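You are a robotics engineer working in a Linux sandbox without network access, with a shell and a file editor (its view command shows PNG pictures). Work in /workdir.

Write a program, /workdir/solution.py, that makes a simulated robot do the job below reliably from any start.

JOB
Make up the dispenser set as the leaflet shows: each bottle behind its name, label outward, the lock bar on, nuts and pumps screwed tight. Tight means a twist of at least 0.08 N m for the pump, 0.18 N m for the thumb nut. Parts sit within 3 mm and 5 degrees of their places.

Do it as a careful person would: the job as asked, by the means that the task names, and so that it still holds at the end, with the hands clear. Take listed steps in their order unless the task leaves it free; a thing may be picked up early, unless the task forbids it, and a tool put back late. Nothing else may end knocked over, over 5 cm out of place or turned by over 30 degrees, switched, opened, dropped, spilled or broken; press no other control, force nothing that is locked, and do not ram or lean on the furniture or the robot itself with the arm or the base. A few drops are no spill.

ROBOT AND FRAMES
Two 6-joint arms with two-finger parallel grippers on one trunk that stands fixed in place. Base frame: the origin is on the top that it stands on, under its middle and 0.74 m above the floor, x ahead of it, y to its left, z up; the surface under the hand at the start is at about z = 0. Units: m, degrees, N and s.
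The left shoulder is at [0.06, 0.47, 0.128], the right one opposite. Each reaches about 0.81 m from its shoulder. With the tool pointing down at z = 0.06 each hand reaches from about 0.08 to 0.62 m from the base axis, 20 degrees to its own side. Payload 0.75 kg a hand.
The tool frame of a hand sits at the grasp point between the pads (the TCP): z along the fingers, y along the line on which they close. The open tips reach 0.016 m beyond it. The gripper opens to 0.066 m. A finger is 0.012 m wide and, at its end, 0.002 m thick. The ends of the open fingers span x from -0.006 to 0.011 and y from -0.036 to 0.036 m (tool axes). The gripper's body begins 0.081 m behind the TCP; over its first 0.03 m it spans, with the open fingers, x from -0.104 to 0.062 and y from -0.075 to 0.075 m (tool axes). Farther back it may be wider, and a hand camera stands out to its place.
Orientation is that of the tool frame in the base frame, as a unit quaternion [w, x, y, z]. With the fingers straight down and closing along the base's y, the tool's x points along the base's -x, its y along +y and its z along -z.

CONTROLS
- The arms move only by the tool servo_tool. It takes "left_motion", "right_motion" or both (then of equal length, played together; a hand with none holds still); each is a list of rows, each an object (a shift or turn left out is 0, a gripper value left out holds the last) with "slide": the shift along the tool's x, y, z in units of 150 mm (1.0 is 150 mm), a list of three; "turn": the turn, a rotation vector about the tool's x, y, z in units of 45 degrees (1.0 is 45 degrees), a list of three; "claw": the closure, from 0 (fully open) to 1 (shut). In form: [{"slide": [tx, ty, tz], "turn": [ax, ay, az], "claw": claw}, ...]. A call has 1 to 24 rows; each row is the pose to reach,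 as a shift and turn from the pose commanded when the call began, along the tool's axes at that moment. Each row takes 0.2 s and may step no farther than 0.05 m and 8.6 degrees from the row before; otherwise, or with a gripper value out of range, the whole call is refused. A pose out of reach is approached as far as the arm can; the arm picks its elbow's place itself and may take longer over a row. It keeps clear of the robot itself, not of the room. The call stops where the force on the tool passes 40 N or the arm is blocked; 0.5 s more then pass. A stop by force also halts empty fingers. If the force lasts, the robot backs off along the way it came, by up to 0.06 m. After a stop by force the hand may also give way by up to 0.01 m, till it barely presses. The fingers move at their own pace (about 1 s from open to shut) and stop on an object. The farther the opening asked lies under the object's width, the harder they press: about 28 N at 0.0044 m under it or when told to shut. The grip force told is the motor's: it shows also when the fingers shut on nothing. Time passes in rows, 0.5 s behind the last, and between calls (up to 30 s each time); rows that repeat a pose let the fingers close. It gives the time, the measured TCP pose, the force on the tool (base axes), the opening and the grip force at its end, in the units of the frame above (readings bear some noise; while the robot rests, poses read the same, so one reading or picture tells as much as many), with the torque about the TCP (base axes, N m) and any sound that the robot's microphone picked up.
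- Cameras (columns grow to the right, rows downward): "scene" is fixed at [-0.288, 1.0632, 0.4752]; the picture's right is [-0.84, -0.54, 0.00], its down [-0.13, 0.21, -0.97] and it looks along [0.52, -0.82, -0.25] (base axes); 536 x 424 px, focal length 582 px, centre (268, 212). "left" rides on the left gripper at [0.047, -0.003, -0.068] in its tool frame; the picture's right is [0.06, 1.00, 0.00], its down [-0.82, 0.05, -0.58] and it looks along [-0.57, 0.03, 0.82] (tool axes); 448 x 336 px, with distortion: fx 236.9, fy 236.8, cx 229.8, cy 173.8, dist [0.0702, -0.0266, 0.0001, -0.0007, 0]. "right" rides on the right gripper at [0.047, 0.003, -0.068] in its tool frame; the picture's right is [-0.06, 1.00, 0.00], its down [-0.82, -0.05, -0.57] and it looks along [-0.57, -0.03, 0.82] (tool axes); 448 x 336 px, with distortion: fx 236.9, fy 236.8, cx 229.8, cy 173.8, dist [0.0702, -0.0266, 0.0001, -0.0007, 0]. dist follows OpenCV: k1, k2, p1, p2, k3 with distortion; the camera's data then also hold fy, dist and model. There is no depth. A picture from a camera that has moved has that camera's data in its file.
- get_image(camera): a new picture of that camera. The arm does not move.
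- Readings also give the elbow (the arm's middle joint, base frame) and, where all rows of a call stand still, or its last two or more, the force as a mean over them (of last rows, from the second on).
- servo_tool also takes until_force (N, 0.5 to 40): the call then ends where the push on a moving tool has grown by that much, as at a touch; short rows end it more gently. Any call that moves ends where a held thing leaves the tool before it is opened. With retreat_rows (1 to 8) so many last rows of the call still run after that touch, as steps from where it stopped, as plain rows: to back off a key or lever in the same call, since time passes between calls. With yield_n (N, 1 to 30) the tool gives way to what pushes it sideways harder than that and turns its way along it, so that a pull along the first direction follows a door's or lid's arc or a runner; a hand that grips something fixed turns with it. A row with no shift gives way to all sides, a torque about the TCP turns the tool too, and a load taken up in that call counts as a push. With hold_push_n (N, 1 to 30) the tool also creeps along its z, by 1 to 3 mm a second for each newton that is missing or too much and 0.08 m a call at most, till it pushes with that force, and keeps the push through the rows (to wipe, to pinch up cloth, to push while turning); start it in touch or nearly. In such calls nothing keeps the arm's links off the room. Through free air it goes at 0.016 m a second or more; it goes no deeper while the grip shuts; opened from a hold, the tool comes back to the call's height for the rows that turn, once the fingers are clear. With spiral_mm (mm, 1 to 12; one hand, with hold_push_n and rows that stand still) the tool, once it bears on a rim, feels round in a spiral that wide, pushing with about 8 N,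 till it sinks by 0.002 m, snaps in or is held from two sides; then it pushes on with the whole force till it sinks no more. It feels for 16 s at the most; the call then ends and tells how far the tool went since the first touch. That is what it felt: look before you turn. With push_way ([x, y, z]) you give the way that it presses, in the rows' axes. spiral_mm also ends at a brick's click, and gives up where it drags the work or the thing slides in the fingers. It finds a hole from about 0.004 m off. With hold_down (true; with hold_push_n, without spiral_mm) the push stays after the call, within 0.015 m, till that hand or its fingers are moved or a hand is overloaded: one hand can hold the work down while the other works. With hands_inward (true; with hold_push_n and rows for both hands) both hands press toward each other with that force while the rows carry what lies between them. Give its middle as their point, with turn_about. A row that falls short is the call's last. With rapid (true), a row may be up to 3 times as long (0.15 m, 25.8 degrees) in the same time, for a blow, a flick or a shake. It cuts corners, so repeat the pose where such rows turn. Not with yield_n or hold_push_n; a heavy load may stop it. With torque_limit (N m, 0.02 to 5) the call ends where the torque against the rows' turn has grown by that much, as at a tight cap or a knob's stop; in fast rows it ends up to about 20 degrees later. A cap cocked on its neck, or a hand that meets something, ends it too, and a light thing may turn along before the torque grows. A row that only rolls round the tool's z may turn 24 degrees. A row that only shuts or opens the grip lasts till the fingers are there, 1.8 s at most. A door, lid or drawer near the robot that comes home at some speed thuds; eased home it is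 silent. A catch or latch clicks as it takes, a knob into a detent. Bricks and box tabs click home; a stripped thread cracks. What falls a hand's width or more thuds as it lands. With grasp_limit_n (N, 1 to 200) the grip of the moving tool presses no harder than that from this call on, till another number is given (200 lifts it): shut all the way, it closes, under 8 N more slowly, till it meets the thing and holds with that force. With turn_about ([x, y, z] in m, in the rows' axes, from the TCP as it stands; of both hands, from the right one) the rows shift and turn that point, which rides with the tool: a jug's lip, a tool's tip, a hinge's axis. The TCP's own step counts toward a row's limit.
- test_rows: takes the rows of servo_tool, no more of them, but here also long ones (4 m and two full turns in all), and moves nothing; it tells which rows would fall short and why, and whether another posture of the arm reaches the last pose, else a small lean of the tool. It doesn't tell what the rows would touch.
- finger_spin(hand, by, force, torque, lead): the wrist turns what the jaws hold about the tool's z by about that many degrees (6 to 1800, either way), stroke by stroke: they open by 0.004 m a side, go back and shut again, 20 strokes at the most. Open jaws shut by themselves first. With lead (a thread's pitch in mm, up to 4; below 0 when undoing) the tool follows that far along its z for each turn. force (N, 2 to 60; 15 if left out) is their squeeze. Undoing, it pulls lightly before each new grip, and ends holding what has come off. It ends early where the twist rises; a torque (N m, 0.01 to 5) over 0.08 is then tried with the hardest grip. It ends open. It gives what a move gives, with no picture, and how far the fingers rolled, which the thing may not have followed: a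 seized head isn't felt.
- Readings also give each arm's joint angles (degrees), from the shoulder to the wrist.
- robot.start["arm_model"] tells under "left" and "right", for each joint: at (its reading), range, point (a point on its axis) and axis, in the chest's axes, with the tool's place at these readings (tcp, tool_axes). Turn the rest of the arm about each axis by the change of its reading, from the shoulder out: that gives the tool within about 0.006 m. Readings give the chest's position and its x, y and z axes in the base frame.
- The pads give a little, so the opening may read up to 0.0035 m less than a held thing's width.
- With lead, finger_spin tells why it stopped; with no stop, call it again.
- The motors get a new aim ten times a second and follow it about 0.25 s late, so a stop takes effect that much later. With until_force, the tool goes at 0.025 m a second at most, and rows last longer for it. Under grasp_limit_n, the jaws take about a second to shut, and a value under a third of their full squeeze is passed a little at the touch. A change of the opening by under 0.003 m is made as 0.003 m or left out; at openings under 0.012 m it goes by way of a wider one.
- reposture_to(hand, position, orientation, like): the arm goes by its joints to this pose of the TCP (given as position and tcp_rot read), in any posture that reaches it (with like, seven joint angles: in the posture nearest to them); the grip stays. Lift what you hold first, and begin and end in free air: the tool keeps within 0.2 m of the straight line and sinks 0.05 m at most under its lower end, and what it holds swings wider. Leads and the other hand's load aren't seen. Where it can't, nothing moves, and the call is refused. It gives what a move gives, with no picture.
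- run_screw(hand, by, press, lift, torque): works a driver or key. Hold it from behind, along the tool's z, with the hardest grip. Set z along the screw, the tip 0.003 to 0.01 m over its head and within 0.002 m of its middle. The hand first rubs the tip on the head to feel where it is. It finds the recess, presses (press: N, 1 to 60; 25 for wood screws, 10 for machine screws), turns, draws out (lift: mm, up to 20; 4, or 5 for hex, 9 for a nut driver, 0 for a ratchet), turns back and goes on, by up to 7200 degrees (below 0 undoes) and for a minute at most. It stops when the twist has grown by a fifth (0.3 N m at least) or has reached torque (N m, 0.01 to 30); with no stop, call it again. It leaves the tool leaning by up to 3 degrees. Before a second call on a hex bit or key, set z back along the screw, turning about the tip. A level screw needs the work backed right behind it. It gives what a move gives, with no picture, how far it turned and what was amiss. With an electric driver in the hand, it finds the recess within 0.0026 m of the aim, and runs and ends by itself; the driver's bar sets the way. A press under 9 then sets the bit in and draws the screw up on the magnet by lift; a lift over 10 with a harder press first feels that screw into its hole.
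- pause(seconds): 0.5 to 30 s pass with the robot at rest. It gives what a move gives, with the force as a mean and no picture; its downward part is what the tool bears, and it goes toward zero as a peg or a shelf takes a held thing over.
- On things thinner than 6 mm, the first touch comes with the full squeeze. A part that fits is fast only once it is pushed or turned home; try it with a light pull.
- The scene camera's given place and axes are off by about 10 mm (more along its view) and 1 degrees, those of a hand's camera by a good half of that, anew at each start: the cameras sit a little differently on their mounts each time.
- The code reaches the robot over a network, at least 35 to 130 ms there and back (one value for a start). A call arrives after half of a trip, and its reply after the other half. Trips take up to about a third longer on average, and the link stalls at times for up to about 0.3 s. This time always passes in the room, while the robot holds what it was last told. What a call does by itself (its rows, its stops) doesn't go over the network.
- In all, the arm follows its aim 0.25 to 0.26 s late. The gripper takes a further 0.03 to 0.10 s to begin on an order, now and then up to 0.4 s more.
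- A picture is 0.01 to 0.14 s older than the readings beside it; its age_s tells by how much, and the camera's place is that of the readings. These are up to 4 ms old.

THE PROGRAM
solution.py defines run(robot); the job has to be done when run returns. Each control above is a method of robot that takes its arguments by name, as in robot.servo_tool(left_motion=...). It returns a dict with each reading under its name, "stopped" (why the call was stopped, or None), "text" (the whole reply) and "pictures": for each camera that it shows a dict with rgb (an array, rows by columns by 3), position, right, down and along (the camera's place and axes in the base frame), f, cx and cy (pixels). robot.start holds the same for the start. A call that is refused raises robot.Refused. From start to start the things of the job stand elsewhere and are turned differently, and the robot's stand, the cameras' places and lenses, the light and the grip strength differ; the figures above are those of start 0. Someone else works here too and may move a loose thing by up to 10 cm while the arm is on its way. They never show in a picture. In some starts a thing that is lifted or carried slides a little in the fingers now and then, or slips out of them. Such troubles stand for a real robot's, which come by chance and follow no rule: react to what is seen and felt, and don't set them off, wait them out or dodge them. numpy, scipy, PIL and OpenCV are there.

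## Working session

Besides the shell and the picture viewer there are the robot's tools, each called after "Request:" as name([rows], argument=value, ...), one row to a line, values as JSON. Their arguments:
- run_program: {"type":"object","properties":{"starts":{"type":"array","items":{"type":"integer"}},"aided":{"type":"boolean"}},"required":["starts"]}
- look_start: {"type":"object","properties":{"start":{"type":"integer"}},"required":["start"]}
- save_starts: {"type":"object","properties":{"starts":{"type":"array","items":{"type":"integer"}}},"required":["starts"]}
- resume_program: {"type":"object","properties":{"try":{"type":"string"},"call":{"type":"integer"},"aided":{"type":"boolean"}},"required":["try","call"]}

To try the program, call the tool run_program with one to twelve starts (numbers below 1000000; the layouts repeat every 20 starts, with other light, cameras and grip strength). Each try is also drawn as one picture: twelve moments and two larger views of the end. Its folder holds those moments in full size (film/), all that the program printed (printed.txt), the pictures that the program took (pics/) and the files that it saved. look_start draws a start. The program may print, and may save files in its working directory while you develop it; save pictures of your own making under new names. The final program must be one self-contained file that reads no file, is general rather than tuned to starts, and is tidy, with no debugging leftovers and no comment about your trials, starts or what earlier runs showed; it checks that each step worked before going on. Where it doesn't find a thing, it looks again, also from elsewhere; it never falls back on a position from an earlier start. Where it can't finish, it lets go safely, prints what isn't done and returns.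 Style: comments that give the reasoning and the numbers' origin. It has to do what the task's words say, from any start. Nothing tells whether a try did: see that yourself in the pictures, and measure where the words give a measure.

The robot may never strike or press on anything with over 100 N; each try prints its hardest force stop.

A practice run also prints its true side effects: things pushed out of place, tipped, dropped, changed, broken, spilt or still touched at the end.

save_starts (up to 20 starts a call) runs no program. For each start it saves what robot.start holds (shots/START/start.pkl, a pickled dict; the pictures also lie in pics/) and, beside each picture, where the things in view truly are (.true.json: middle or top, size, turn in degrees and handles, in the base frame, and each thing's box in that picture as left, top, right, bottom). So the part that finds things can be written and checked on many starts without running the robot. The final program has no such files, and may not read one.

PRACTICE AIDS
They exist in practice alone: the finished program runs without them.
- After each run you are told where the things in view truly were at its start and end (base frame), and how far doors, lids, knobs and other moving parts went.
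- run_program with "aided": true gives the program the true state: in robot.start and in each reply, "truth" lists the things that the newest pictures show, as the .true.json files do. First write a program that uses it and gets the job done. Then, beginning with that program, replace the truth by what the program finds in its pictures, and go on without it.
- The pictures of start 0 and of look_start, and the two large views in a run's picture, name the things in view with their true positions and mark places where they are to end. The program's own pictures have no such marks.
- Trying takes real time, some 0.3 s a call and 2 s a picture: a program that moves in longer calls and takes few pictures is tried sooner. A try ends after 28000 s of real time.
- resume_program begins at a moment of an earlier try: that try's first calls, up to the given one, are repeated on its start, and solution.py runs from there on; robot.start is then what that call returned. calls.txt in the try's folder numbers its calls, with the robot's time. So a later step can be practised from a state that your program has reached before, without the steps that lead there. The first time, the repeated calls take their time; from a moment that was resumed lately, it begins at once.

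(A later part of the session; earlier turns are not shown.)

View /workdir/tmp/m253.png

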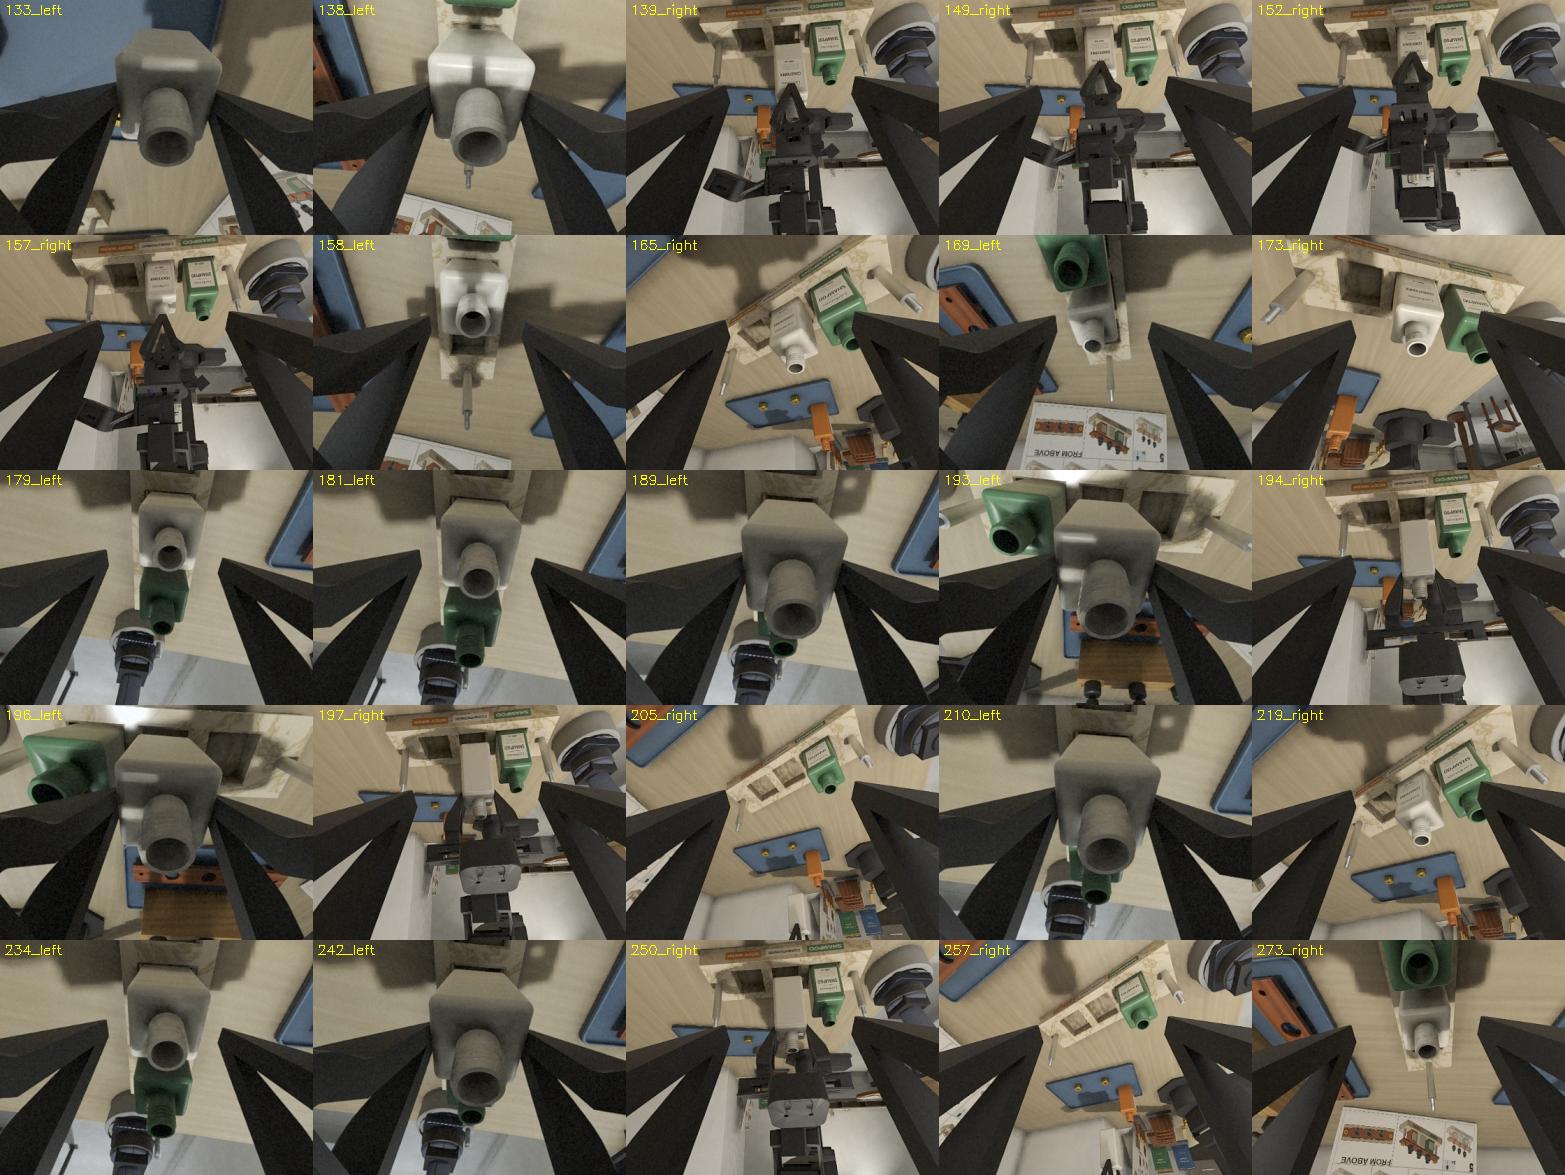

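```bash
cd /workdir && cat dev/s86_bottles.py dev/s82_search.py
```

```text
# ---------------------------------------------------------------- names and bottles

# Points on a name's plate (stand's frame), and in lines across a bottle's label.
NAME_PLATE = np.array(list(itertools.product(range(-24, 25, 3), (-40,), (14, 17, 20, 23, 26)))) * MM
LABEL = np.array([[(x, -24, z) for x in range(-13, 14, 2)] for z in range(42, 76)]) * MM
LETTERS = 0.12      # a line of letters is darker than the paper by over this share


class BottleWork(Salvage):
    """Putting each bottle behind its name, label outward."""

    def read_names(self):
        """Find the side that bears the names. Each name's plate has its bottle's colour."""
        stand = self.stand
        for lean, arm in itertools.product((25, 35, 15), self.arms):
            view = self.look_at(arm, stand.middle, -arm.sign * 90 * DEG, 0.25, lean * DEG)
            if view is None or not self.track_stand(view):
                continue
            if arm.camera.seen_from(stand)[1, 3] > 0:
                stand.turn(np.pi)
            # The top's glow tints this face, so the plates are compared with the wood
            # beside them: green is about 0.15 less red, orange 0.25 more.
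            at = stand.seen_from(arm.camera)
            *plates, wood = [view.redness(carry(at, NAME_PLATE + (x, 0, 0)))
                             for x in (-PITCH, 0, PITCH, 0.11)]
            note("names", plates=np.array(plates) - wood)  #DEV
            green, orange = np.argmin(plates), np.argmax(plates)
            if plates[green] < wood - 0.06 and plates[orange] > wood + 0.08:
                for bottle, k in zip(self.bottles, (green, 3 - green - orange, orange)):
                    bottle.goal = pose(((k - 1) * PITCH, 0, POCKET_FLOOR))
                return
        raise Trouble("the names on the stand were not found")

    def lettering(self, view, bottle):
        """For each face in sight, by its turn from the front: how much darker the line
        of the name (0.058 m up) is than the blank lines over and under it."""
        at, screens, found = bottle.seen_from(view.arm.camera), Group(self.screens(bottle)), {}
        eye = inverse(at)[:3, 3]
        for turn in np.arange(4) * np.pi / 2:
            face = upright(0, 0, 0, turn)
            points = carry(face, LABEL)
            pixels, shown = view.in_view(carry(at, points))
            shown &= ~screens.hides(eye, points.reshape(-1, 3)).reshape(shown.shape)
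            columns = shown.all(0)
            slant = -unit(eye - points.mean((0, 1))) @ face[:3, 1]
            if slant < 0.12 or columns.mean() < 0.5:
                continue
            lines = cv2.remap(view.tones[..., 0].copy(), pixels.astype(np.float32), None, cv2.INTER_LINEAR)
            lines = np.convolve(lines[:, columns].mean(1), np.ones(3) / 3, "valid")
            darker = max(1 - lines[k] / min(lines[:k].max(), lines[k:].max()) for k in range(10, 22))
            if darker > LETTERS or slant > 0.3:     # at a glance, letters may blur away
                found[turn] = darker
        note("lettering", name=bottle.name, faces={round(t / DEG): round(float(v), 3) for t, v in found.items()})  #DEV
        return found

    def find_label(self, bottle):
        """By how much the label is turned from the bottle's front. The faces are looked at one
        by one, till it is seen or three are blank; the first is the one nearest to the arm."""
        faces, turns = {}, np.arange(4) * np.pi / 2
        facing = yaw_of(bottle.pose) + np.pi / 2       # the heading from which its front is seen
        if bottle.parent is None:
            turns = sorted(turns, key=lambda turn: abs(wrap(facing + turn - np.pi / 8)))
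        for turn, lean in itertools.product(turns, (8, 25)):
            if turn in faces:
                continue
            view = self.peer(bottle.middle, facing + turn, 0.26, lean * DEG)
            if view is not None and self.track(view, bottle, 0.4):
                faces.update(self.lettering(view, bottle))
            if max(faces.values(), default=0) > LETTERS:
                return max(faces, key=faces.get)
        if len(faces) == 3:
            return next(turn for turn in turns if turn not in faces)
        raise Trouble(f"the label of the {bottle.name} was not found")

    def set_bottle(self, bottle):
        """Put the bottle into its pocket, and see that it is down and shows its label."""
        self.locate(self.left, bottle, self.bottles)
        if tilt_of(bottle.pose) < 35 * DEG:
            bottle.turn(self.find_label(bottle))
        if not self.sits(bottle):
            # The tips go 0.018 m under the shoulder, no more, so as to fit between two bottles.
            # Looking across the stand, the camera sees it on both sides of the bottle.
            grips = [grip_at(0, BOTTLE_SHOULDER - 2 * MM, h * DEG) for h in (90, -90, 0, 180)]
            arm = self.take(bottle, self.arms, grips)
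            self.bring(arm, 0.06)
            self.enter(arm, 28 * MM, DECK - POCKET_FLOOR, 2.2 * MM, (6 * MM, 3 * MM))
            self.seat(arm)
            self.release(arm, 55 * MM)
            if self.find_label(bottle) != 0:
                raise Trouble(f"the label of the {bottle.name} does not face outward")
        self.join(bottle)


# ---------------------------------------------------------------- finding parts

# Where to look first: the middle of the top, and the tray before each arm.
MIDDLE = np.array([0.37, 0.03, 0])
TRAYS = {"left": np.array([0.36, 0.31, 0]), "right": np.array([0.36, -0.24, 0])}
# The part of the top that the arms can work on, in patches that fit in a picture.
PATCHES = [np.array([x, y, 0]) for x in (0.14, 0.3, 0.46) for y in (-0.42, -0.27, -0.11, 0.11, 0.27, 0.42)]


class Searching(StandWork):
    """Finding parts on their trays, or wherever they have been moved to or have fallen."""

    def survey(self, arm, wanted, company):
        """Look over the arm's tray, from one side after another, for the wanted part and
        those that stand near it. Tells whether the wanted one was seen."""
        place = wanted.middle if wanted.known else TRAYS[arm.side]
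        missing = [thing for thing in company if thing.parent is None and not thing.touched]
        for count, (turn, distance, lean) in enumerate(((55, 0.3, 5), (95, 0.3, 5), (0, 0.27, 0),
                                                        (-45, 0.3, 10), (-90, 0.3, 20), (20, 0.4, 15))):
            heading = self.outward(arm, place) + arm.sign * turn * DEG
            view = self.look_at(arm, np.r_[place[:2], 0.05], heading, distance, lean * DEG)
            if view is not None:
                missing = [thing for thing in missing if not self.sight(view, thing, place, 0.2)]
            if not missing or wanted not in missing and count >= 3:
                return True
        return False

    def sight(self, view, thing, place, radius):
        """See the thing where it was. If that place is in view and empty, search the picture."""
        if thing.known and not view.in_view(carry(inverse(view.pose), thing.middle))[1]:
            return False
        return (thing.known and self.track(view, thing, 0.45)
                or self.find(view, thing, USUAL[thing.kind], place, radius, 0.48))

    def peer(self, point, heading, distance, lean):
        """A picture of a point by whichever arm is nearer to the place to take it from."""
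        T = vantage(point, heading, distance, lean)
        for arm in sorted(self.arms, key=lambda arm: arm.overreach(T)):
            view = self.look_at(arm, point, heading, distance, lean)
            if view is not None:
                return view
        return None

    def hunt(self, thing, last):
        """Find a part that may have fallen, looking first where it was last. One picture
        leaves it open how it lies, so a find has to be borne out from close by."""
        last = np.clip(last, (0.1, -0.45, 0), (0.5, 0.45, 0))
        patches = sorted(PATCHES, key=lambda patch: length(patch - last))
        thing.known, thing.touched = False, True
        for first, place in [(0, last), (70, last), *itertools.product((0, 70), patches)]:
            views, radius, distance = [], 0.15, 0.3
            for turn in (first, 65, -45, 10):
                arm = self.left if place[1] > self.stand.middle[1] else self.right
                heading = self.outward(arm, place) + arm.sign * turn * DEG
                view = self.peer(place, heading, distance, 12 * DEG)
                if view is None:
                    break
                views.insert(0, view)
                agreeing = self.examine(thing, views, place, radius)
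                thing.known = agreeing > 0
                if agreeing >= 2 and len(views) >= 3:
                    note("hunted", name=thing.name, at=thing.pose)  #DEV
                    return
                if not agreeing:
                    break
                place, radius, distance = thing.middle, 0.04, 0.14 + 0.6 * thing.kind.size
            thing.known = False
        raise Trouble(f"the {thing.name} was not found")

    def locate(self, arm, thing, company):
        """Find a part on this arm's tray, or else wherever it has got to."""
        if thing.touched:
            self.hunt(thing, thing.middle)
        elif not self.survey(arm, thing, company):
            self.hunt(thing, thing.middle if thing.known else TRAYS[arm.side])
```

```bash
cd /workdir && cat dev/s84_hands.py dev/s95_job.py
```

```text
# ---------------------------------------------------------------- taking and carrying

GLIMPSE = 0.35      # from close by the stand is half in shadow, and a true fit may be rated this low


def grip_at(x, z, heading):
    """A hand's pose, in a part's frame, with the point between its pads at x, 0, z."""
    return hand_pose((x, 0, z), heading) @ pose(-PADS)


class Handling(Searching):
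    """Taking parts, watching them in the hand, and fitting them into their places."""

    def room(self, thing, at, grip):
        """How much room the open hand has on its way to this grip, with the thing at a pose."""
        T, kind = at @ grip, thing.kind
        tips = TIPS * (1, kind.opening / 2 / MM, 1)
        # The tips may come down flush with the thing's foot; the body has to pass a tray's rim.
        gap = min(carry(T, tips)[:, 2].min() - carry(at, kind.shape.skin)[:, 2].min() + 4 * MM,
                  carry(T, CORNERS)[:, 2].min() - 15 * MM,
                  hand_clearance(carry(inverse(grip), kind.skin), kind.opening) + 4 * MM)
        if gap < 0:
            return -1.0
        others = carry(inverse(T), self.obstacles(thing))
        return min(gap, *(hand_clearance(others + (0, 0, way), kind.opening) for way in (0, 0.04, 0.08)))

    def reaches(self, arm, T):
        """Whether the arm gets to T from above, with 6 degrees of roll in hand for corrections."""
        way_in = T @ pose((0, 0, -0.08))
        rolled = [T @ pose(turn=(0, 0, turn * DEG)) for turn in (-6, 6)]
        needed = *rolled, arm.eased(way_in), arm.eased(raised(way_in, 0.24))
        return all(arm.solve(P) is not None for P in needed)

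    def grasp(self, arm, thing):
        """Shut the fingers; the pads' give makes them read up to 3.5 mm less than the width."""
        arm.set_fingers(0)
        note("gripped", opening=arm.opening, squeeze=arm.squeeze)  #DEV
        if not -4.5 * MM < arm.opening - thing.kind.width < 2 * MM:
            raise Trouble(f"the fingers missed the {thing.name}")

    def pick(self, arm, thing, grip, height, refuges):
        """Take the thing with the hand at grip in its frame, looking twice on the way in, and
        lift it. If a step fails, it is to be put down at one of refuges; with none, where it lay."""
        def short_by(way):
            return arm.eased(thing.pose @ grip @ pose((0, 0, -way)))

        slanting = lean_of(short_by(0)) > 10 * DEG
        above = short_by(0.08) if slanting else arm.eased(raised(short_by(0), self.ceiling(arm)))
        self.travel(arm, above, thing.kind.opening)
        for way in (0.03, 0):
            thing.loosen(spread_of(1.5, 1))     # what counts here is its place from this hand
            if not self.track(arm.view(), thing, 0.35):
                raise Trouble(f"the {thing.name} is no longer where it was seen")
            arm.go(short_by(way), pace=0.02)
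        lying = thing.pose
        if not thing.touched:
            thing.home, thing.touched = lying, True
        # Small parts are aimed at more finely, as they have to go onto a thread.
        arm.settle(short_by(0), (1.2 if thing.kind.width < 0.04 else 2) * MM)
        self.grasp(arm, thing)
        # The fingers centre the thing between them.
        at = thing.seen_from(arm.hand)
        at[1, 3] -= carry(at @ grip, PINCH)[1]
        thing.put(arm.hand, at, 0)
        arm.held, arm.grasp, arm.refuges = thing, arm.opening, list(refuges) or [lying]
        self.allow_slide(arm, (1.5, 0.5, 1.5), (4, 6, 4) if slanting else (1.5, 1.5, 2))
        # Unless it lies on its side, it may stand in a hole, and is drawn out along its axis.
        way = lying[:3, 2] if tilt_of(lying) < 45 * DEG else UP
        lifts = [arm.eased(shifted(arm.pose, h * way), carry(at, (0, 0, -h))) for h in (height / 2, height)]
        arm.go(*lifts, pace=0.012)
        self.check_hold(arm)

    def set_down(self, arm, at):
        """Put the held thing down at a pose, let go, and draw the hand back."""
        thing = arm.held

        def over(height):
            T = shifted(at, height * UP) @ inverse(thing.at)
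            return arm.eased(T, carry(thing.at, thing.kind.middle))

        self.travel(arm, over(0.03))
        self.check_hold(arm)
        arm.settle(over(0.012), 3 * MM)
        arm.go(over(-4 * MM), pace=0.003)
        self.open_hand(arm, None, thing.kind.opening)
        thing.put(None, at, spread_of((4, 4, 1), 4))

    def put_away(self, arm):
        """Free the hand. Each time this fails, the next of the refuges has its turn."""
        arm.refuges.append(arm.refuges.pop(0))
        self.set_down(arm, arm.refuges[-1])

    def open_hand(self, arm, parent, opening):
        """Let go of the held thing, which from now on rides with another frame."""
        arm.relax()
        arm.set_fingers(opening)
        arm.held.attach(parent, spread_of((2, 2, 3), 2))
        arm.held = None
        self.withdraw(arm)

    def withdraw(self, arm):
        """Go up over everything; an open hand first backs out along its fingers."""
        out = arm.pose @ pose((0, 0, 0 if arm.held or lean_of(arm.pose) < 10 * DEG else -0.06))
        arm.go(arm.aloft(out, 0), arm.aloft(out, self.ceiling(arm)), pace=0.02)

    def allow_slide(self, arm, shift, turn):
        """The held thing may have moved by so much (mm, degrees; tool axes) between the pads."""
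        back = adjoint(inverse(arm.held.at) @ pose(PADS + mm(0, 0, 14)))
        arm.held.loosen(back @ spread_of(shift, turn) @ back.T)

    def check_hold(self, arm):
        """A picture, from which is learnt how the thing sits in the hand by now."""
        thing, view = arm.held, arm.view()
        if arm.opening < arm.grasp - 4 * MM:
            raise Trouble(f"the {thing.name} has slipped out of the fingers")
        self.allow_slide(arm, (0.2, 0.1, 0.3), 0.2)
        fit, steady = self.refit(view, thing), self.belief.cov.copy()
        self.allow_slide(arm, (3, 0.3, 4), (0.7, 6, 1.5))
        slid = self.refit(view, thing)
        note("hold", steady=fit.rating, slid=slid.rating)  #DEV
        if slid.rating > fit.rating + 0.04:
            fit = slid
        else:
            self.belief.cov = steady
        self.track(view, thing, 0.35, fit)
        return view

    def hand_for(self, arm, goal, height=0.0, pivot=(0, 0, 0)):
        """The hand's pose that puts what it holds so high over a pose on the stand. If the
        hand has to lean for its reach, it does so about a pivot on the thing."""
        T = self.stand.pose @ shifted(goal, height * UP) @ inverse(arm.held.at)
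        return arm.eased(T, carry(arm.held.at, pivot))

    def watch(self, arm):
        """Put the other hand where its camera sees the stand and the work from the side."""
        other = self.other(arm)
        across = wrap(yaw_of(self.stand.pose), np.pi) - other.sign * 90 * DEG
        for T in self.vantages(other, carry(self.stand.pose, (0, 0, 0.1)), across, 0.3, 35 * DEG):
            return self.cross(other, T)

    def measure(self, arm):
        """Look, with the other hand too if it is watching, and tell how far the held thing's
        feet are from their places (stand axes)."""
        thing, other = arm.held, self.other(arm)
        arm.hand.loosen(spread_of(0.7, 0.2))    # in touch, the arm bends more than it reads
        seen = self.track_stand(self.check_hold(arm), GLIMPSE)
        if not seen and other.parked:
            self.watch(arm)
        if not other.parked:
            view = other.view()
            for hull in finger_hulls(arm.opening):
                view.cover(carry(arm.hand.seen_from(other.camera), hull))
            seen |= self.track_stand(view)
            self.track(view, thing)
        if not seen:
            raise Trouble("the stand is no longer where it was seen")
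        return self.astray(thing)

    def astray(self, thing):
        """How far the thing's feet are from their places (stand axes)."""
        off = carry(thing.seen_from(self.stand), thing.kind.feet) - carry(thing.goal, thing.kind.feet)
        note("measure", off=(off * 1000).round(1), turn=(six(thing.seen_from(self.stand) @ inverse(thing.goal))[3:] / DEG).round(1))  #DEV
        return off

    def bring(self, arm, height):
        """Carry the held thing to this height over its place."""
        self.travel(arm, self.hand_for(arm, arm.held.goal, height))
        self.watch(arm)
        self.measure(arm)

    def enter(self, arm, hover, rim, bevel, radii, twist=0.0):
        """Get the held thing past a rim that lies so far over its place. It will not slide
        on the flat, but off a bevel it does when stirred. So it is set down, and lifted
        again with a better aim unless it has landed within the bevel's width."""
        thing = arm.held
        # On touching, the soft arm splays outward by about 1 mm.
        splay = unit((self.stand.pose @ thing.goal)[:2, 3] - arm.joints.shoulder[:2])
        allowance = -1 * MM * splay @ self.stand.pose[:2, :3]
        for _ in range(10):
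            aim = shifted(thing.goal, allowance * (1, 1, 0))
            arm.go(self.hand_for(arm, aim, hover + 4 * MM), pace=0.008)
            self.measure(arm)
            arm.settle(self.hand_for(arm, aim, hover), 1 * MM, carry(thing.at, thing.kind.feet), 5)
            arm.go(self.hand_for(arm, aim, rim - 5 * MM), pace=0.002)
            off = landing = self.measure(arm)
            if off[:, 2].max() > rim - 5 * MM and np.abs(off[:, :2]).max() < bevel:
                arm.stir(radii, 6 * MM, twist)
                off = self.measure(arm)
            if off[:, 2].max() < rim - 5 * MM and np.abs(off[:, :2]).max() < 4 * MM:
                return
            allowance = np.clip(allowance - 0.6 * landing.mean(0), -4 * MM, 4 * MM)
        raise Trouble(f"the {thing.name} does not go in")

    def seat(self, arm):
        """Lower what has entered to its place; stirring frees it where it binds. Whether
        it is right down shows best once the hand is off it."""
        arm.go(self.hand_for(arm, arm.held.goal, -2 * MM), pace=0.004)
        for _ in range(3):
            if self.measure(arm)[:, 2].max() < 2.5 * MM:
                break
            arm.stir((3 * MM, 2 * MM), 4 * MM)

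    def release(self, arm, opening):
        """Let go of what stands on the stand by now, go straight up, and look at it."""
        thing = arm.held
        self.open_hand(arm, self.stand, opening)
        arm.hand.loosen(WANDER)
        self.stand.loosen(NUDGE)
        seen = False
        for view in (self.other(arm).view(), arm.view()):
            seen |= self.track_stand(view) and self.track(view, thing)
        if not seen or not self.sits(thing):
            raise Trouble(f"the {thing.name} does not sit in its place")

    def sits(self, thing):
        """Whether a bottle or the bar is in its place; pockets and studs leave it under 1 mm of play."""
        turned = six(inverse(thing.goal) @ thing.seen_from(self.stand))[3:]
        return (np.abs(self.astray(thing)) < mm(4, 4, 3)).all() and length(turned) < 6 * DEG


# ---------------------------------------------------------------- the job

class Job(ScrewWork):
    """The steps in their order, and what is done when one of them fails."""

    def raise_hands(self):
        """Note what has been lost, let go of what is fixed, and go up."""
        for arm in self.arms:
            if arm.held or arm.squeeze > 5:
                arm.relax()
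            if arm.held and arm.opening < arm.grasp - 4 * MM:
                arm.held.attach(None, 0)
                arm.held.known, arm.held = False, None
            if arm.squeeze > 5 and not arm.held:
                arm.set_fingers(min(GAPE, arm.opening + 14 * MM))
            if arm.pose[2, 3] < self.ceiling(arm) - 0.015:
                self.withdraw(arm)

    def recover(self):
        """After a trouble: see where the stand is by now, and get both hands free."""
        self.raise_hands()
        if self.stand.known:
            self.survey_stand(self.right if self.left.held else self.left, self.stand.middle, 1)
        for arm in self.arms:
            if arm.held:
                self.put_away(arm)
        # The hands can lean to make up for 0.01 m of reach. Under the bar, the posts cannot be taken.
        begun = self.bottles[0].goal is not None
        if begun and not self.bar.placed and self.spare_reach(self.stand.pose) < -0.01:
            self.bring_stand()

    def persist(self, step, *details):
        """Do a step, and try it again as long as that may help."""
        for attempt in range(10):
            try:
                if attempt:
                    self.recover()
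                return step(*details)
            except Trouble as trouble:
                note("TROUBLE", text=str(trouble))  #DEV
                problem = trouble
        raise problem

    def place_stand(self):
        """Both hands look at the stand from three sides, which also gives their joints' zeros."""
        for arm in self.arms:
            self.survey_stand(arm, self.stand.middle if self.stand.known else MIDDLE, 3)
        self.bring_stand()

    def stand_back(self):
        """End with both hands empty and clear of the set."""
        self.raise_hands()
        for arm in self.arms:
            if arm.held:
                self.put_away(arm)
            if not arm.parked:
                self.park(arm)

    def steps(self):
        """The leaflet's steps in their order: what each is about, its method, and the arguments."""
        for arm in self.arms:
            yield f"finding the {arm.side} camera", self.calibrate, arm
        yield "bringing the stand within reach", self.place_stand
        yield "reading the names", self.read_names
        for bottle in self.bottles:
            yield f"the {bottle.name}", self.set_bottle, bottle
        yield "the lock bar", self.set_bar
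        for nut, end, which in zip(self.nuts, (-POST, POST), ("first", "second")):
            yield f"the {which} thumb nut", self.set_nut, nut, end
        for pump, bottle in zip(self.pumps, self.bottles):
            yield f"the pump of the {bottle.name}", self.set_pump, pump, bottle


def run(robot):
    """Do the steps as far as they can be done, and clear the hands in any case."""
    job = Job(robot)
    steps = list(job.steps())
    try:
        while steps:
            job.persist(*steps[0][1:])
            note("DONE", step=steps[0][0])  #DEV
            steps.pop(0)
        print("The dispenser set is made up.")
    except Trouble as trouble:
        print(f"Gave up, as {trouble}. Not done: {', '.join(step[0] for step in steps)}.")
    try:
        job.persist(job.stand_back)
    except Trouble as trouble:
        print(f"The hands are not clear, as {trouble}.")
```

```bash
cd /workdir && cat dev/s60_scene.py; cat tmp/bs.sh; cat dev/devlog.py; cat replay.py
```

```text
# ---------------------------------------------------------------- looking

# The fingers leave the upper half of a hand's picture free. This ray (tool axes)
# goes through the middle of that half.
EYE = mm(47, 0, -68)
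SIGHT = np.array([-np.sin(17 * DEG), 0, np.cos(17 * DEG)])
# A fixed sample of errors, by which the poses that a part is likely to have are tried.
DRAWS = np.random.default_rng(0).standard_normal((1500, 6))
DRAWS[0] = 0


class Rest:
    """A way in which a part can lie: on a level of this height, or (None) on whatever it
    has fallen on; tipped and rolled by so many degrees; height (mm) and tilt so sure."""

    def __init__(self, kind, level=None, tilt=0, roll=0, sure=None):
        at = pose(turn=(tilt * DEG, 0, 0)) @ upright(0, 0, 0, roll * DEG)
        self.shape = kind.whole if tilt else kind.shape
        self.level, self.period = level, 2 * np.pi if tilt % 180 else kind.period
        # Its pose with its middle over the origin, and its lowest point on that.
        self.at = shifted(at, -np.r_[carry(at, kind.middle)[:2], carry(at, self.shape.skin)[:, 2].min()])
        height, slant = sure or ((2.5, 0.5) if level is not None else (5, 7))
        back = adjoint(inverse(at))
        self.spread = back @ spread_of((20, 20, height), (slant, slant, 20)) @ back.T


# How each part is laid out on its tray, and the ways in which it can come to lie after a fall.
USUAL = {BOTTLE: [Rest(BOTTLE, TRAY_FLOOR - 2 * MM)], BAR: [Rest(BAR, 20 * MM)],
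         NUT: [Rest(NUT, TRAY_FLOOR - MM)], PUMP: [Rest(PUMP, RACK_TOP)],
         RACK: [Rest(RACK, TRAY_FLOOR, sure=(1, 0.5))]}
FALLEN = {BOTTLE: [Rest(BOTTLE, tilt=t) for t in (0, 90, 70, 110)],
          BAR: USUAL[BAR] + [Rest(BAR, tilt=t) for t in (0, 18)],
          NUT: [Rest(NUT, tilt=t) for t in (0, 45, 90, 135, 180)],
          PUMP: [Rest(PUMP)] + [Rest(PUMP, tilt=t, roll=r) for t in (70, 90, 108, 130) for r in (-80, 80)]}


class Scene:
    """The arms and the parts, and the means to find the parts in pictures."""

    def __init__(self, robot):
        self.belief = belief = Belief()
        self.left, self.right = self.arms = [Arm(robot, side, belief) for side in ("left", "right")]
        self.stand = Thing(belief, "stand", STAND, None)
        self.bottles = [Thing(belief, name + " bottle", BOTTLE, colour) for name, colour in
                        (("shampoo", "green"), ("conditioner", "white"), ("body wash", "orange"))]
        self.bar = Thing(belief, "lock bar", BAR, "red wood")
        self.nuts = [Thing(belief, "thumb nut", NUT, "brass") for _ in range(2)]
        self.pumps = [Thing(belief, "pump", PUMP, "black") for _ in range(3)]
        self.rack = Thing(belief, "pump rack", RACK, "pine")
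        self.things = [self.stand, *self.bottles, self.bar, *self.nuts, *self.pumps, self.rack]
        note("scene", scene=self)  #DEV

    def find_camera(self, view):
        """Find how the camera sits on the hand from the outline of the fingers."""
        arm, masked = view.arm, view.free
        view.free, view.maps = view.whole, {}
        expected, spread, _ = self.belief.between(arm.camera, arm.fingers)
        shape, steps = fingers(arm.opening), np.arange(-16, 17, 2) * MM
        starts = view.search(shape, [(expected, list(itertools.product(steps, repeat=3)))], best=4)
        fit = max((view.fit(shape, at, spread, 10, expected) for at in starts), key=lambda f: f.match)
        view.free, view.maps = masked, {}
        note("fit", view=view, name="fingers", shape=shape, fit=fit, ok=fit.match > 0.6)  #DEV
        if fit.match > 0.6:
            self.belief.learn(arm.camera, arm.fingers, fit)
        return fit.match > 0.6

    def join(self, thing):
        """Make a part that sits in its place one shape with the stand. The stand
        alone is soon hidden, and all edges together give a surer fit."""
        thing.put(self.stand, thing.goal, spread_of(0.7, 1))
        thing.known, thing.placed = False, True
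        parts = [Group([part.kind.shape], part.goal) for part in self.things if part.placed]
        self.stand.kind = Kind([STAND.shape, *parts], STAND.heart / MM, 2 * np.pi)

    def screens(self, thing):
        """The other parts, as what may hide this one (in its frame)."""
        back = inverse(thing.pose)
        return [Group([other.kind.shape], back @ other.pose, shows=False)
                for other in self.things if other.known and other is not thing]

    def judge(self, view, thing, starts, reach, colour=None, prior=None):
        """Fit the thing from each of these poses. Returns the best fit, rated from 0 to 1 by its
        edges and how far it lies from what was expected. In a search, where its colour is
        given, that counts too, and so does the share of it that is in sight."""
        expected, spread = prior or self.belief.between(view.arm.camera, thing)[:2]
        screens = Group(self.screens(thing) + [Mark(np.empty((0, 9)))])
        shape = Group([thing.shape, screens])
        fits = [view.fit(shape, at, spread, reach, expected) for at in starts]
        for fit in fits:
            off = six(inverse(expected) @ fit.at)
            fit.surprise = off @ np.linalg.solve(spread, off)       # 6 on average if all is well
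            fit.rating = fit.match * fit.count / (fit.count + 4) / (1 + (fit.surprise / 50) ** 2)
            if colour:
                eye, heart, skin = inverse(fit.at)[:3, 3], thing.kind.heart, thing.shape.skin[::7]
                fit.share, count = view.share(colour, carry(fit.at, heart[~screens.hides(eye, heart)]))
                fit.shown = (view.in_view(carry(fit.at, skin))[1] & ~screens.hides(eye, skin)).mean()
                # A label covers up to half of a bottle.
                fit.rating *= (min(1, fit.share / 0.55) if count > 2 else 0.8) * min(1, 0.5 + fit.shown)
                if thing.shape is PUMP.whole:   # a shadow is black too, but has no tube
                    tube = TUBE_LINE[~screens.hides(eye, TUBE_LINE)]
                    share, count = view.share("white", carry(fit.at, tube))
                    fit.tube = share, count  #DEV
                    fit.rating *= min(1, 0.5 + share) if count > 2 else 0.8
            fit.shape = shape  #DEV
        return max(fits, key=lambda fit: fit.rating)

    def refit(self, view, thing):
        """The best fit of the thing among the poses that it is likely to have."""
        expected, spread, _ = self.belief.between(view.arm.camera, thing)
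        skin = thing.kind.shape.skin
        skin = skin[view.in_view(carry(expected, skin))[1]]
        starts = [expected]
        if len(skin) >= 10:
            # The factor is taken from the last row up, so that a turn brings its shift along.
            root = np.linalg.cholesky(spread[::-1, ::-1])[::-1, ::-1]
            skin = skin[::len(skin) // 8]
            pixels = [view.project(carry(expected @ unsix(root @ d), skin)) for d in DRAWS[:20]]
            blur = np.std(pixels, axis=0).max()
            if blur > 2.5:      # px; the fit alone might then settle on the wrong edges
                draws = DRAWS[:int(25 * blur ** 2), :3]
                shifts = 1.4 * draws @ (expected[:3, :3] @ root[:3, :3]).T
                turns = DRAWS[:3 if thing.kind is NUT else 16, 3:]
                turned = [expected @ unsix(1.2 * root[:, 3:] @ turn) for turn in turns]
                starts += view.search(thing.shape, [(at, shifts) for at in turned], best=4)
        fit = self.judge(view, thing, starts, 10)
        # The inner edge of a bevel makes an outline too, as of the same thing farther off.
        sight = unit(carry(fit.at, thing.kind.middle))
        way = sight @ fit.at[:3, :3]
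        if thing.kind.size < 0.15 and way @ spread[:3, :3] @ way > (1.5 * MM) ** 2:
            nearer = [shifted(fit.at, -share * length(fit.at[:3, 3]) * sight) for share in (0.03, 0.07)]
            return max(fit, self.judge(view, thing, nearer, 3), key=lambda fit: fit.rating)
        return fit

    def track(self, view, thing, least=0.5, fit=None):
        """Look for the thing where it should be, and learn from what is seen."""
        fit = fit or self.refit(view, thing)
        note("fit", view=view, name=thing.name, shape=fit.shape, fit=fit, ok=fit.rating > least, thing=thing)  #DEV
        if fit.rating > least:
            self.belief.learn(view.arm.camera, thing, fit)
        return fit.rating > least

    def supports(self, rest, near, radius, step):
        """Places within radius of near at which a part can lie in this way."""
        steps = np.arange(-radius, radius, step)
        level = TRAY_FLOOR / 2 if rest.level is None else rest.level
        places = np.array([(near[0] + x, near[1] + y, level) for x in steps for y in steps])
        if rest.level is None:      # it may also have come to lie on another part
            skin = np.vstack([carry(t.pose, t.kind.shape.skin) for t in self.things if t.known])
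            skin = skin[np.argsort(-skin[:, 2])]
            tops = skin[np.unique(np.floor(skin[:, :2] / (6 * MM)), axis=0, return_index=True)[1]]
            places = np.vstack([places, tops[np.abs(tops[:, :2] - near[:2]).max(1) < radius]])
        return places

    def candidates(self, view, thing, rest, near, radius):
        """Poses in the room, within radius of near, at which the picture may show the thing."""
        kind, back = thing.kind, inverse(view.pose)
        middle = carry(rest.at, kind.middle)
        # Steps of 4 px in place, and as much at the thing's ends in turn.
        step = np.clip(4 * length(carry(back, np.r_[near[:2], middle[2]])) / view.f[0], 2 * MM, 6 * MM)
        places = self.supports(rest, near, radius, step)
        if thing.colour:
            places = places[view.near(thing.colour, carry(back, places + middle), 0.2)]
        reach = np.linalg.norm(carry(rest.at, rest.shape.skin)[:, :2], axis=1).max()
        yaws = np.linspace(0, rest.period, int(rest.period * reach / (2 * step)) + 1, endpoint=False)
        # The outline changes with the view, so it is worked out anew for each cell.
        cells = np.floor((places - np.r_[near[:2], 0]) / max(0.06, 2 * reach) + 0.5)
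        trials = []
        for cell in np.unique(cells, axis=0):
            here = places[(cells == cell).all(1)]
            for yaw in yaws:
                at = back @ upright(*here.mean(0), yaw) @ rest.at
                shifts = (here - here.mean(0)) @ back[:3, :3].T
                if rest.shape is PUMP.whole:
                    shifts = shifts[view.near("white", carry(at, TUBE_LINE.mean(0)) + shifts, 0.1)]
                trials += [(at, shifts)] if len(shifts) else []
        found = view.search(rest.shape, trials, best=6 if rest.level is None else 14)
        return [view.pose @ at for at in found]

    def find(self, view, thing, rests, near, radius, least=0.55):
        """Look for the thing anywhere within radius of near, resting in one of these ways."""
        best, before, known = (least, None, None, None), thing.pose, thing.known
        thing.known = False
        for rest in rests:
            for at in self.candidates(view, thing, rest, near, radius):
                thing.put(None, at, rest.spread)
                fit = self.judge(view, thing, [inverse(view.pose) @ at], 12, thing.colour)
                if fit.rating > best[0] and self.vacant(thing, view.pose @ fit.at):
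                    best = fit.rating, fit, at, rest
        _, fit, at, rest = best
        if fit:
            thing.put(None, at, rest.spread)
            self.belief.learn(view.arm.camera, thing, fit)
        else:       # it may only be hidden
            thing.put(None, before, spread_of(5, (1, 1, 3)))
        thing.known = known or bool(fit)
        note("fit", view=view, name="find " + thing.name, shape=fit and fit.shape, fit=fit, ok=bool(fit), thing=thing)  #DEV
        return bool(fit)

    def follow(self, thing, at, spread, views):
        """Fit a guess of the thing's pose in one picture after another. Returns how much they
        speak for it, their fits, and the pose and its covariance after all of them."""
        fits = []
        for view in views:
            thing.put(None, at, spread)
            expected = inverse(view.pose) @ at
            fits.append(self.judge(view, thing, [expected], 12, thing.colour, (expected, spread)))
            at = view.pose @ fits[-1].at
            # The cameras' poses agree with each other to about 2 mm.
            spread = np.linalg.inv(np.linalg.inv(spread) + fits[-1].info) + spread_of(2, 3)
        # Chance edges give a rating of about 0.4, and what is out of sight tells nothing.
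        return sum((fit.rating - 0.4) * fit.shown for fit in fits), fits, at, spread

    def examine(self, thing, views, near, radius):
        """Search the first of these pictures for the thing, lying in any way, and take the
        guess that all of them fit best. Tells how many of them bear that out."""
        loose = spread_of(5, 6)
        guesses = [(thing.pose, loose)]
        if thing.goal is not None:
            guesses.append((self.stand.pose @ thing.goal, loose))
        thing.known = False
        guesses += [(at, rest.spread) for rest in FALLEN[thing.kind]
                    for at in self.candidates(views[0], thing, rest, near, radius)]
        firsts = sorted((self.follow(thing, *guess, views[:1]) for guess in guesses), key=lambda f: -f[0])
        likely = [at for _, _, at, _ in firsts if self.vacant(thing, at)][:12]
        _, fits, at, spread = max((self.follow(thing, at, loose, views[::-1]) for at in likely),
                                  key=lambda result: result[0], default=(0, [], guesses[0][0], loose))
        thing.put(None, at, spread)
        note("examine", views=views, fits=fits[::-1], thing=thing)  #DEV
        return sum(fit.rating > 0.48 and fit.shown > 0.5 for fit in fits)

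    def vacant(self, thing, at):
        """Whether the thing can be at this pose: not in the top, nor where another of its kind is.
        Two nuts, the smallest parts, cannot be nearer to each other than 0.026 m."""
        return carry(at, thing.kind.skin)[:, 2].min() > -0.03 and all(
            length(carry(at, thing.kind.middle) - other.middle) > 0.024 for other in self.things
            if (other.known or other.placed) and other.kind is thing.kind)

    def clearance(self, T, opening, but=None):
        """How near a hand at T comes to the mast and to the known parts, but for one."""
        return hand_clearance(carry(inverse(T), self.obstacles(but)), opening)

    def obstacles(self, but=None):
        """Points on the mast and on the known parts, but for one."""
        parts = [thing for thing in self.things if thing.known and thing is not but]
        return np.vstack([MAST.skin] + [carry(part.pose, part.kind.skin) for part in parts])


def vantage(point, heading, distance, lean=0.0):
    """The hand's pose from which its camera sees this point from so far off."""
    T = hand_pose((0, 0, 0), heading, lean)
    return shifted(T, point - carry(T, EYE + distance * SIGHT))
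#!/bin/bash
# bs.sh NNN : troubles, tightening and turns of a batch
for d in /workdir/runs/$1_*; do s=$(basename $d); echo "== $s $(grep -E " tighten | screwed " $d/dev.txt | sed -e "s/'//g" | python3 -c "
import sys,re
o=[]
for l in sys.stdin:
    if 'tighten' in l: o.append('%.2f'%max(eval(re.search(r'\[.*\]',l)[0])))
    else: o.append('T%s|'%re.search(r'total: (\d+)',l)[1])
print(' '.join(o))")"; bash /workdir/tmp/sm.sh $s 0 9999 ${2:-130} | grep -vE "DONE| real |out of reach, approached as far as the arm can}$| go \[|CALL servo"; grep TROUBLE $d/dev.txt | grep "out of reach" | cut -c1-120; done


# ================================================================ DEV ONLY
import pickle, time, os
class _Dev:
    views=[]; log=[]; scene=None; calls=0; replies=[]; truth={}; lines=[]
def _f(v,k=1): return '['+' '.join('%.1f'%(x*k) for x in np.ravel(v))+']'
def _p(T): return '%s yaw %.1f tilt %.1f'%(_f(T[:3,3],1000),yaw_of(T)/DEG,min(tilt_of(T),np.pi-tilt_of(T))/DEG)
def say(*a): _Dev.lines.append('%3d '%_Dev.calls+' '.join(str(x) for x in a))
def _flush(view):
    if getattr(view,'drawn',None) is None: return
    s=2; im=cv2.resize(((view.rgb[:,:,::-1]/255.)**.7*255).astype(np.uint8),None,fx=s,fy=s,interpolation=cv2.INTER_CUBIC)
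    for i,(px,col,text) in enumerate(view.drawn):
        for p in px: cv2.circle(im,tuple(np.rint(((p+.5)*s-.5)*16).astype(int)),18,col,-1,cv2.LINE_AA,4)
        cv2.putText(im,text,(4,im.shape[0]-8-24*i),0,.7,col,2)
    cv2.putText(im,str(view.call)+' '+view.arm.side,(4,24),0,.8,(0,255,255),2)
    cv2.imwrite('v%03d.jpg'%view.call,im,[1,88])
def note(what,**k):
    if what=='try': return
    if what=='scene': _Dev.scene=k['scene']
    elif what=='view':
        for v in _Dev.views: _flush(v)
        v=k['view']; v.drawn=[]; v.call=_Dev.calls or (0 if v.arm.side=='left' else 999); _Dev.views=[v]
    elif what=='fit':
        v,f=k['view'],k['fit']
        if f is None: say('  ',k['name'],'NOT FOUND'); v.drawn.append(([],(0,0,255),k['name']+' none')); return
        free=v.free
        if k['name']=='fingers': v.free=v.whole
        px=v.visible_edges(k['shape'],f.at)[1]; v.free=free
        text='%s r%.2f m%.2f n%d c%.2f s%.0f'%(k['name'],getattr(f,'rating',f.match),f.match,f.count,getattr(f,'share',0),getattr(f,'surprise',0))
        v.drawn.append((px,((0,255,0),(255,255,0),(255,0,255))[len(v.drawn)%3] if k['ok'] else (0,0,255),text))
        t=k.get('thing'); extra=''
        if t is not None:
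            extra=_p(v.pose@f.at) if t.parent is None or t.parent not in (v.arm.hand,) else 'in hand '+_f(six(DOWN@v.arm.camera.at@f.at)/[MM,MM,MM,DEG,DEG,DEG])
        say('  ',v.arm.side[0],'OK ' if k['ok'] else 'BAD',text,extra)
        _Dev.log.append(dict(call=v.call,name=k['name'],side=v.arm.side,at=f.at,info=f.info,ok=k['ok'],angles=v.arm.joints.angles.copy(),opening=v.arm.opening,mount=v.arm.camera.at.copy(),match=f.match,
            held=v.arm.held.name if v.arm.held else None,zeros=v.arm.joints.zeros.copy(),world=None if t is None else t.pose,inhand=t is not None and t.parent is v.arm.hand,placed=t is not None and t.parent is _Dev.scene.stand))
    elif what=='examine':
        t=k['thing']; say('   examine',t.name,_p(t.pose),' '.join('r%.2f/v%.1f'%(f.rating,f.shown)+('/t%.1f,%d'%f.tube if hasattr(f,'tube') else '') for f in k['fits']))
        if k['fits']: v,f=k['views'][0],k['fits'][0]; v.drawn.append((v.visible_edges(f.shape,f.at)[1],(0,255,0) if f.rating>.48 else (0,0,255),'%s r%.2f'%(t.name,f.rating)))
    elif what=='go':
        d=k['at'][:3,3]-k['T'][:3,3]; r=_Dev.replies[-1][2]
        say(k['side'][0],'go',_f(k['T'][:3,3],1000),'hd %.0f lean %.0f'%(heading_of(-k['T'][:3,0])/DEG,180-tilt_of(k['T'])/DEG),'off',_f(d,1000),_f(six(k['at']@inverse(k['T']))[3:]/DEG),'F',_f(r[k['side']+'_wrist_force']),'lag',_f((k['arm'].aim-k['arm'].joints.angles)/DEG),'mv',_f((k['arm'].joints.angles-k['before'])/DEG),k['stopped'] or '')
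    else: say(what,{a:(_p(b) if getattr(b,'shape',0)==(4,4) else np.round(b,4).tolist() if isinstance(b,(np.ndarray,float)) else b) for a,b in k.items()})
class _Recorder:
    def __init__(s,robot): s._r=robot; s.start=robot.start; s.Refused=robot.Refused; _Dev.replies.append(('start',{},s._strip(robot.start)))
    def _strip(s,r):
        r=dict(r); r['pictures']={c:{a:b for a,b in p.items() if a!='rgb'} for c,p in (r.get('pictures') or {}).items()}; return r
    def __getattr__(s,name):
        def call(**k):
            _Dev.calls+=1
            try: r=getattr(s._r,name)(**k)
            except s.Refused as e:
                _Dev.replies.append((name,k,str(e))); say('REFUSED',name,str(e)[:300]); raise
            _Dev.replies.append((name,k,s._strip(r)))
            if name not in('get_image',) and (name!='servo_tool' or len(k)>1 or r['stopped']):
                t=r['text']; own=[l for l in t.split('\n') if not l.startswith(('left_','right_','chest','time_s','left joints','right joints'))]
                say('CALL',name,{a:b for a,b in k.items() if 'motion' not in a},'t',r.get('time_s'),' | '.join(own)[:600])
            return r
        return call
_run=run
def run(robot):
    t0=time.time()
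    try: _run(_Recorder(robot))
    except BaseException:
        import traceback; say(traceback.format_exc()); raise
    finally:
        for v in _Dev.views: _flush(v)
        if _Dev.scene:
            for a in _Dev.scene.arms: say(a.side,'zeros',_f(a.joints.zeros/DEG),'mount',_f((a.camera.at-a.told_mount)[:3,3],1000),'sag',_f(a.sag/DEG))
            for t in _Dev.scene.things:
                if t.known: say(t.name,_p(t.pose))
        say('real',round(time.time()-t0),'cpu',round(time.process_time()))
        open('dev.txt','w').write('\n'.join(_Dev.lines)+'\n'); pickle.dump(dict(replies=_Dev.replies,log=_Dev.log),open('log.pkl','wb'))
"""python3 replay.py RUN_DIR : runs solution.py against the recorded replies (in tmp/replay)."""
import sys,os,io,pickle,glob,shutil,numpy as np,cv2
class Done(BaseException): pass
class Fake:
    class Refused(Exception): pass
    hook=None
    def __init__(s,d):
        s.d=d; s.R=pickle.load(open(d+'/log.pkl','rb'))['replies']; s.i=0
        s.files=sorted((f for f in glob.glob(s.d+'/pics/*.png') if not os.path.basename(f).startswith('000_')),key=lambda f:int(os.path.basename(f).split('_')[0]))
        s.files=s.files[len(s.files)-sum(1 for x in s.R[1:] if not isinstance(x[2],str) and x[2]['pictures']):]
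        s.start=s.load(0)
    def load(s,i):
        r=dict(s.R[i][2])
        k=sum(1 for x in s.R[1:i] if not isinstance(x[2],str) and x[2]['pictures'])
        def rd(f): im=cv2.imread(f); return None if im is None else im[:,:,::-1].copy()
        r['pictures']={c:dict(p,rgb=rd('%s/pics/000_%s.png'%(s.d,c) if i==0 else s.files[k])) for c,p in r['pictures'].items()}; return r
    def __getattr__(s,name):
        def call(**k):
            s.i+=1
            if s.hook: s.hook()
            if s.i>=len(s.R) or s.R[s.i][0]!=name: print('diverged at',s.i,name); raise Done()
            if isinstance(s.R[s.i][2],str): raise s.Refused(s.R[s.i][2])
            return s.load(s.i)
        return call
def play(d,src,out,hook=None):
    shutil.rmtree(out,ignore_errors=True); os.makedirs(out); here=os.getcwd(); os.chdir(out)
    g={'__name__':'sol'}; exec(compile(open(src).read(),src,'exec'),g); f=Fake(d)
    if hook: f.hook=lambda: hook(g)
    try: g['run'](f)
    except Done: pass
    finally: os.chdir(here)
def state_at(d,n):
    buf=io.BytesIO()
    def hook(g):
        if g['_Dev'].calls<n: return
        names={id(v):k for k,v in g.items() if isinstance(v,g['Kind']) or isinstance(v,type) and v.__module__=='sol'}
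        class P(pickle.Pickler):
            def persistent_id(s,o): return 'robot' if isinstance(o,g['_Recorder']) else 'none' if isinstance(o,g['View']) else names.get(id(o))
        P(buf).dump(g['_Dev'].scene); raise Done()
    play(d,d+'/solution.py','/workdir/tmp/replay_state',hook); assert buf.tell(); return buf.getvalue()
if __name__=='__main__':
    play(os.path.abspath(sys.argv[1]),'/workdir/solution.py','/workdir/tmp/replay'+(sys.argv[2] if len(sys.argv)>2 else ''))
```

```bash
cd /workdir && rm -rf tmp/dev_bak_072 && cp -r dev tmp/dev_bak_072 && python3 build.py
```

```text
2599 lines
```

Request:
run_program(starts=[253,257], aided=true)

```text
start 253: the program ran to its end; ended at 1254 s after 747 calls; force stops 0; side effects: none; picture: runs/073_start253/film.png
truly, at the start (base frame, m): dispenser stand middle [0.312, 0.069, 0.064], turned 39.0 degrees; shampoo bottle middle [0.367, 0.349, 0.068], turned -93.0 degrees; conditioner bottle middle [0.467, 0.344, 0.068], turned -93.0 degrees; body wash bottle middle [0.267, 0.353, 0.068], turned -93.0 degrees; lock bar middle [0.346, -0.184, 0.024], turned 8.0 degrees; pump middle [0.268, -0.286, 0.074], turned -82.0 degrees; pump middle [0.352, -0.274, 0.074], turned -82.0 degrees; thumb nut middle [0.313, 0.266, 0.016], turned -3.0 degrees; thumb nut middle [0.413, 0.262, 0.016], turned -3.0 degrees; blue pump tray middle [0.352, -0.229, 0.047], turned -82.0 degrees; blue bottle tray middle [0.365, 0.314, 0.007], turned -93.0 degrees; dispenser leaflet middle [0.697, -0.014, 0.133], turned -104.0 degrees
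truly, at the end (base frame, m): dispenser stand middle [0.216, 0.002, 0.064], turned 10.0 degrees; shampoo bottle middle [0.15, -0.009, 0.074], turned 8.0 degrees; conditioner bottle middle [0.216, 0.002, 0.074], turned 8.0 degrees; body wash bottle middle [0.281, 0.013, 0.074], turned 8.0 degrees; lock bar middle [0.216, 0.001, 0.112], turned 10.0 degrees; pump middle [0.28, 0.007, 0.1], turned -6.0 degrees; pump middle [0.215, -0.004, 0.1], turned -6.0 degrees; pump middle [0.146, -0.013, 0.1], turned -48.0 degrees; thumb nut middle [0.095, -0.018, 0.125], turned -59.0 degrees; thumb nut middle [0.336, 0.023, 0.125], turned -76.0 degrees; blue pump tray middle [0.352, -0.229, 0.047], turned -82.0 degrees; blue bottle tray middle [0.365, 0.314, 0.007], turned -93.0 degrees
The dispenser set is made up.

start 257: the program ran to its end; ended at 1389 s after 889 calls; force stops 0; side effects: none; picture: runs/073_start257/film.png
truly, at the start (base frame, m): dispenser stand middle [0.315, 0.015, 0.064], turned 75.0 degrees; shampoo bottle middle [0.38, 0.346, 0.068], turned -94.0 degrees; conditioner bottle middle [0.48, 0.34, 0.068], turned -94.0 degrees; body wash bottle middle [0.28, 0.352, 0.068], turned -94.0 degrees; lock bar middle [0.388, -0.198, 0.024], turned 0.0 degrees; pump middle [0.296, -0.288, 0.074], turned -90.0 degrees; pump middle [0.381, -0.288, 0.074], turned -90.0 degrees; pump middle [0.466, -0.289, 0.074], turned -90.0 degrees; thumb nut middle [0.325, 0.264, 0.016], turned -4.0 degrees; thumb nut middle [0.424, 0.258, 0.016], turned -4.0 degrees; blue pump tray middle [0.388, -0.243, 0.047], turned -90.0 degrees; blue bottle tray middle [0.378, 0.311, 0.007], turned -94.0 degrees; dispenser leaflet middle [0.677, 0.099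, 0.133], turned -89.0 degrees
truly, at the end (base frame, m): dispenser stand middle [0.225, 0.001, 0.064], turned 10.0 degrees; shampoo bottle middle [0.161, -0.01, 0.074], turned 10.0 degrees; conditioner bottle middle [0.225, 0.002, 0.074], turned 9.0 degrees; body wash bottle middle [0.29, 0.013, 0.074], turned 8.0 degrees; lock bar middle [0.225, 0.001, 0.112], turned 10.0 degrees; pump middle [0.289, 0.006, 0.1], turned -13.0 degrees; pump middle [0.225, -0.005, 0.1], turned -5.0 degrees; pump middle [0.163, -0.016, 0.1], turned 16.0 degrees; thumb nut middle [0.105, -0.019, 0.125], turned -118.0 degrees; thumb nut middle [0.346, 0.022, 0.125], turned -80.0 degrees; blue pump tray middle [0.387, -0.244, 0.047], turned -90.0 degrees; blue bottle tray middle [0.378, 0.311, 0.007], turned -94.0 degrees; spindle middle [0.295, 0.64, 0.056], turned 0.0 degrees; divider middle [0.185, 0.643, 0.044], turned -90.0 degrees; spindle middle [0.295, 0.69, 0.056], turned 0.0 degrees; dispenser leaflet middle [0.677, 0.099, 0.133], turned -89.0 degrees
The dispenser set is made up.
```

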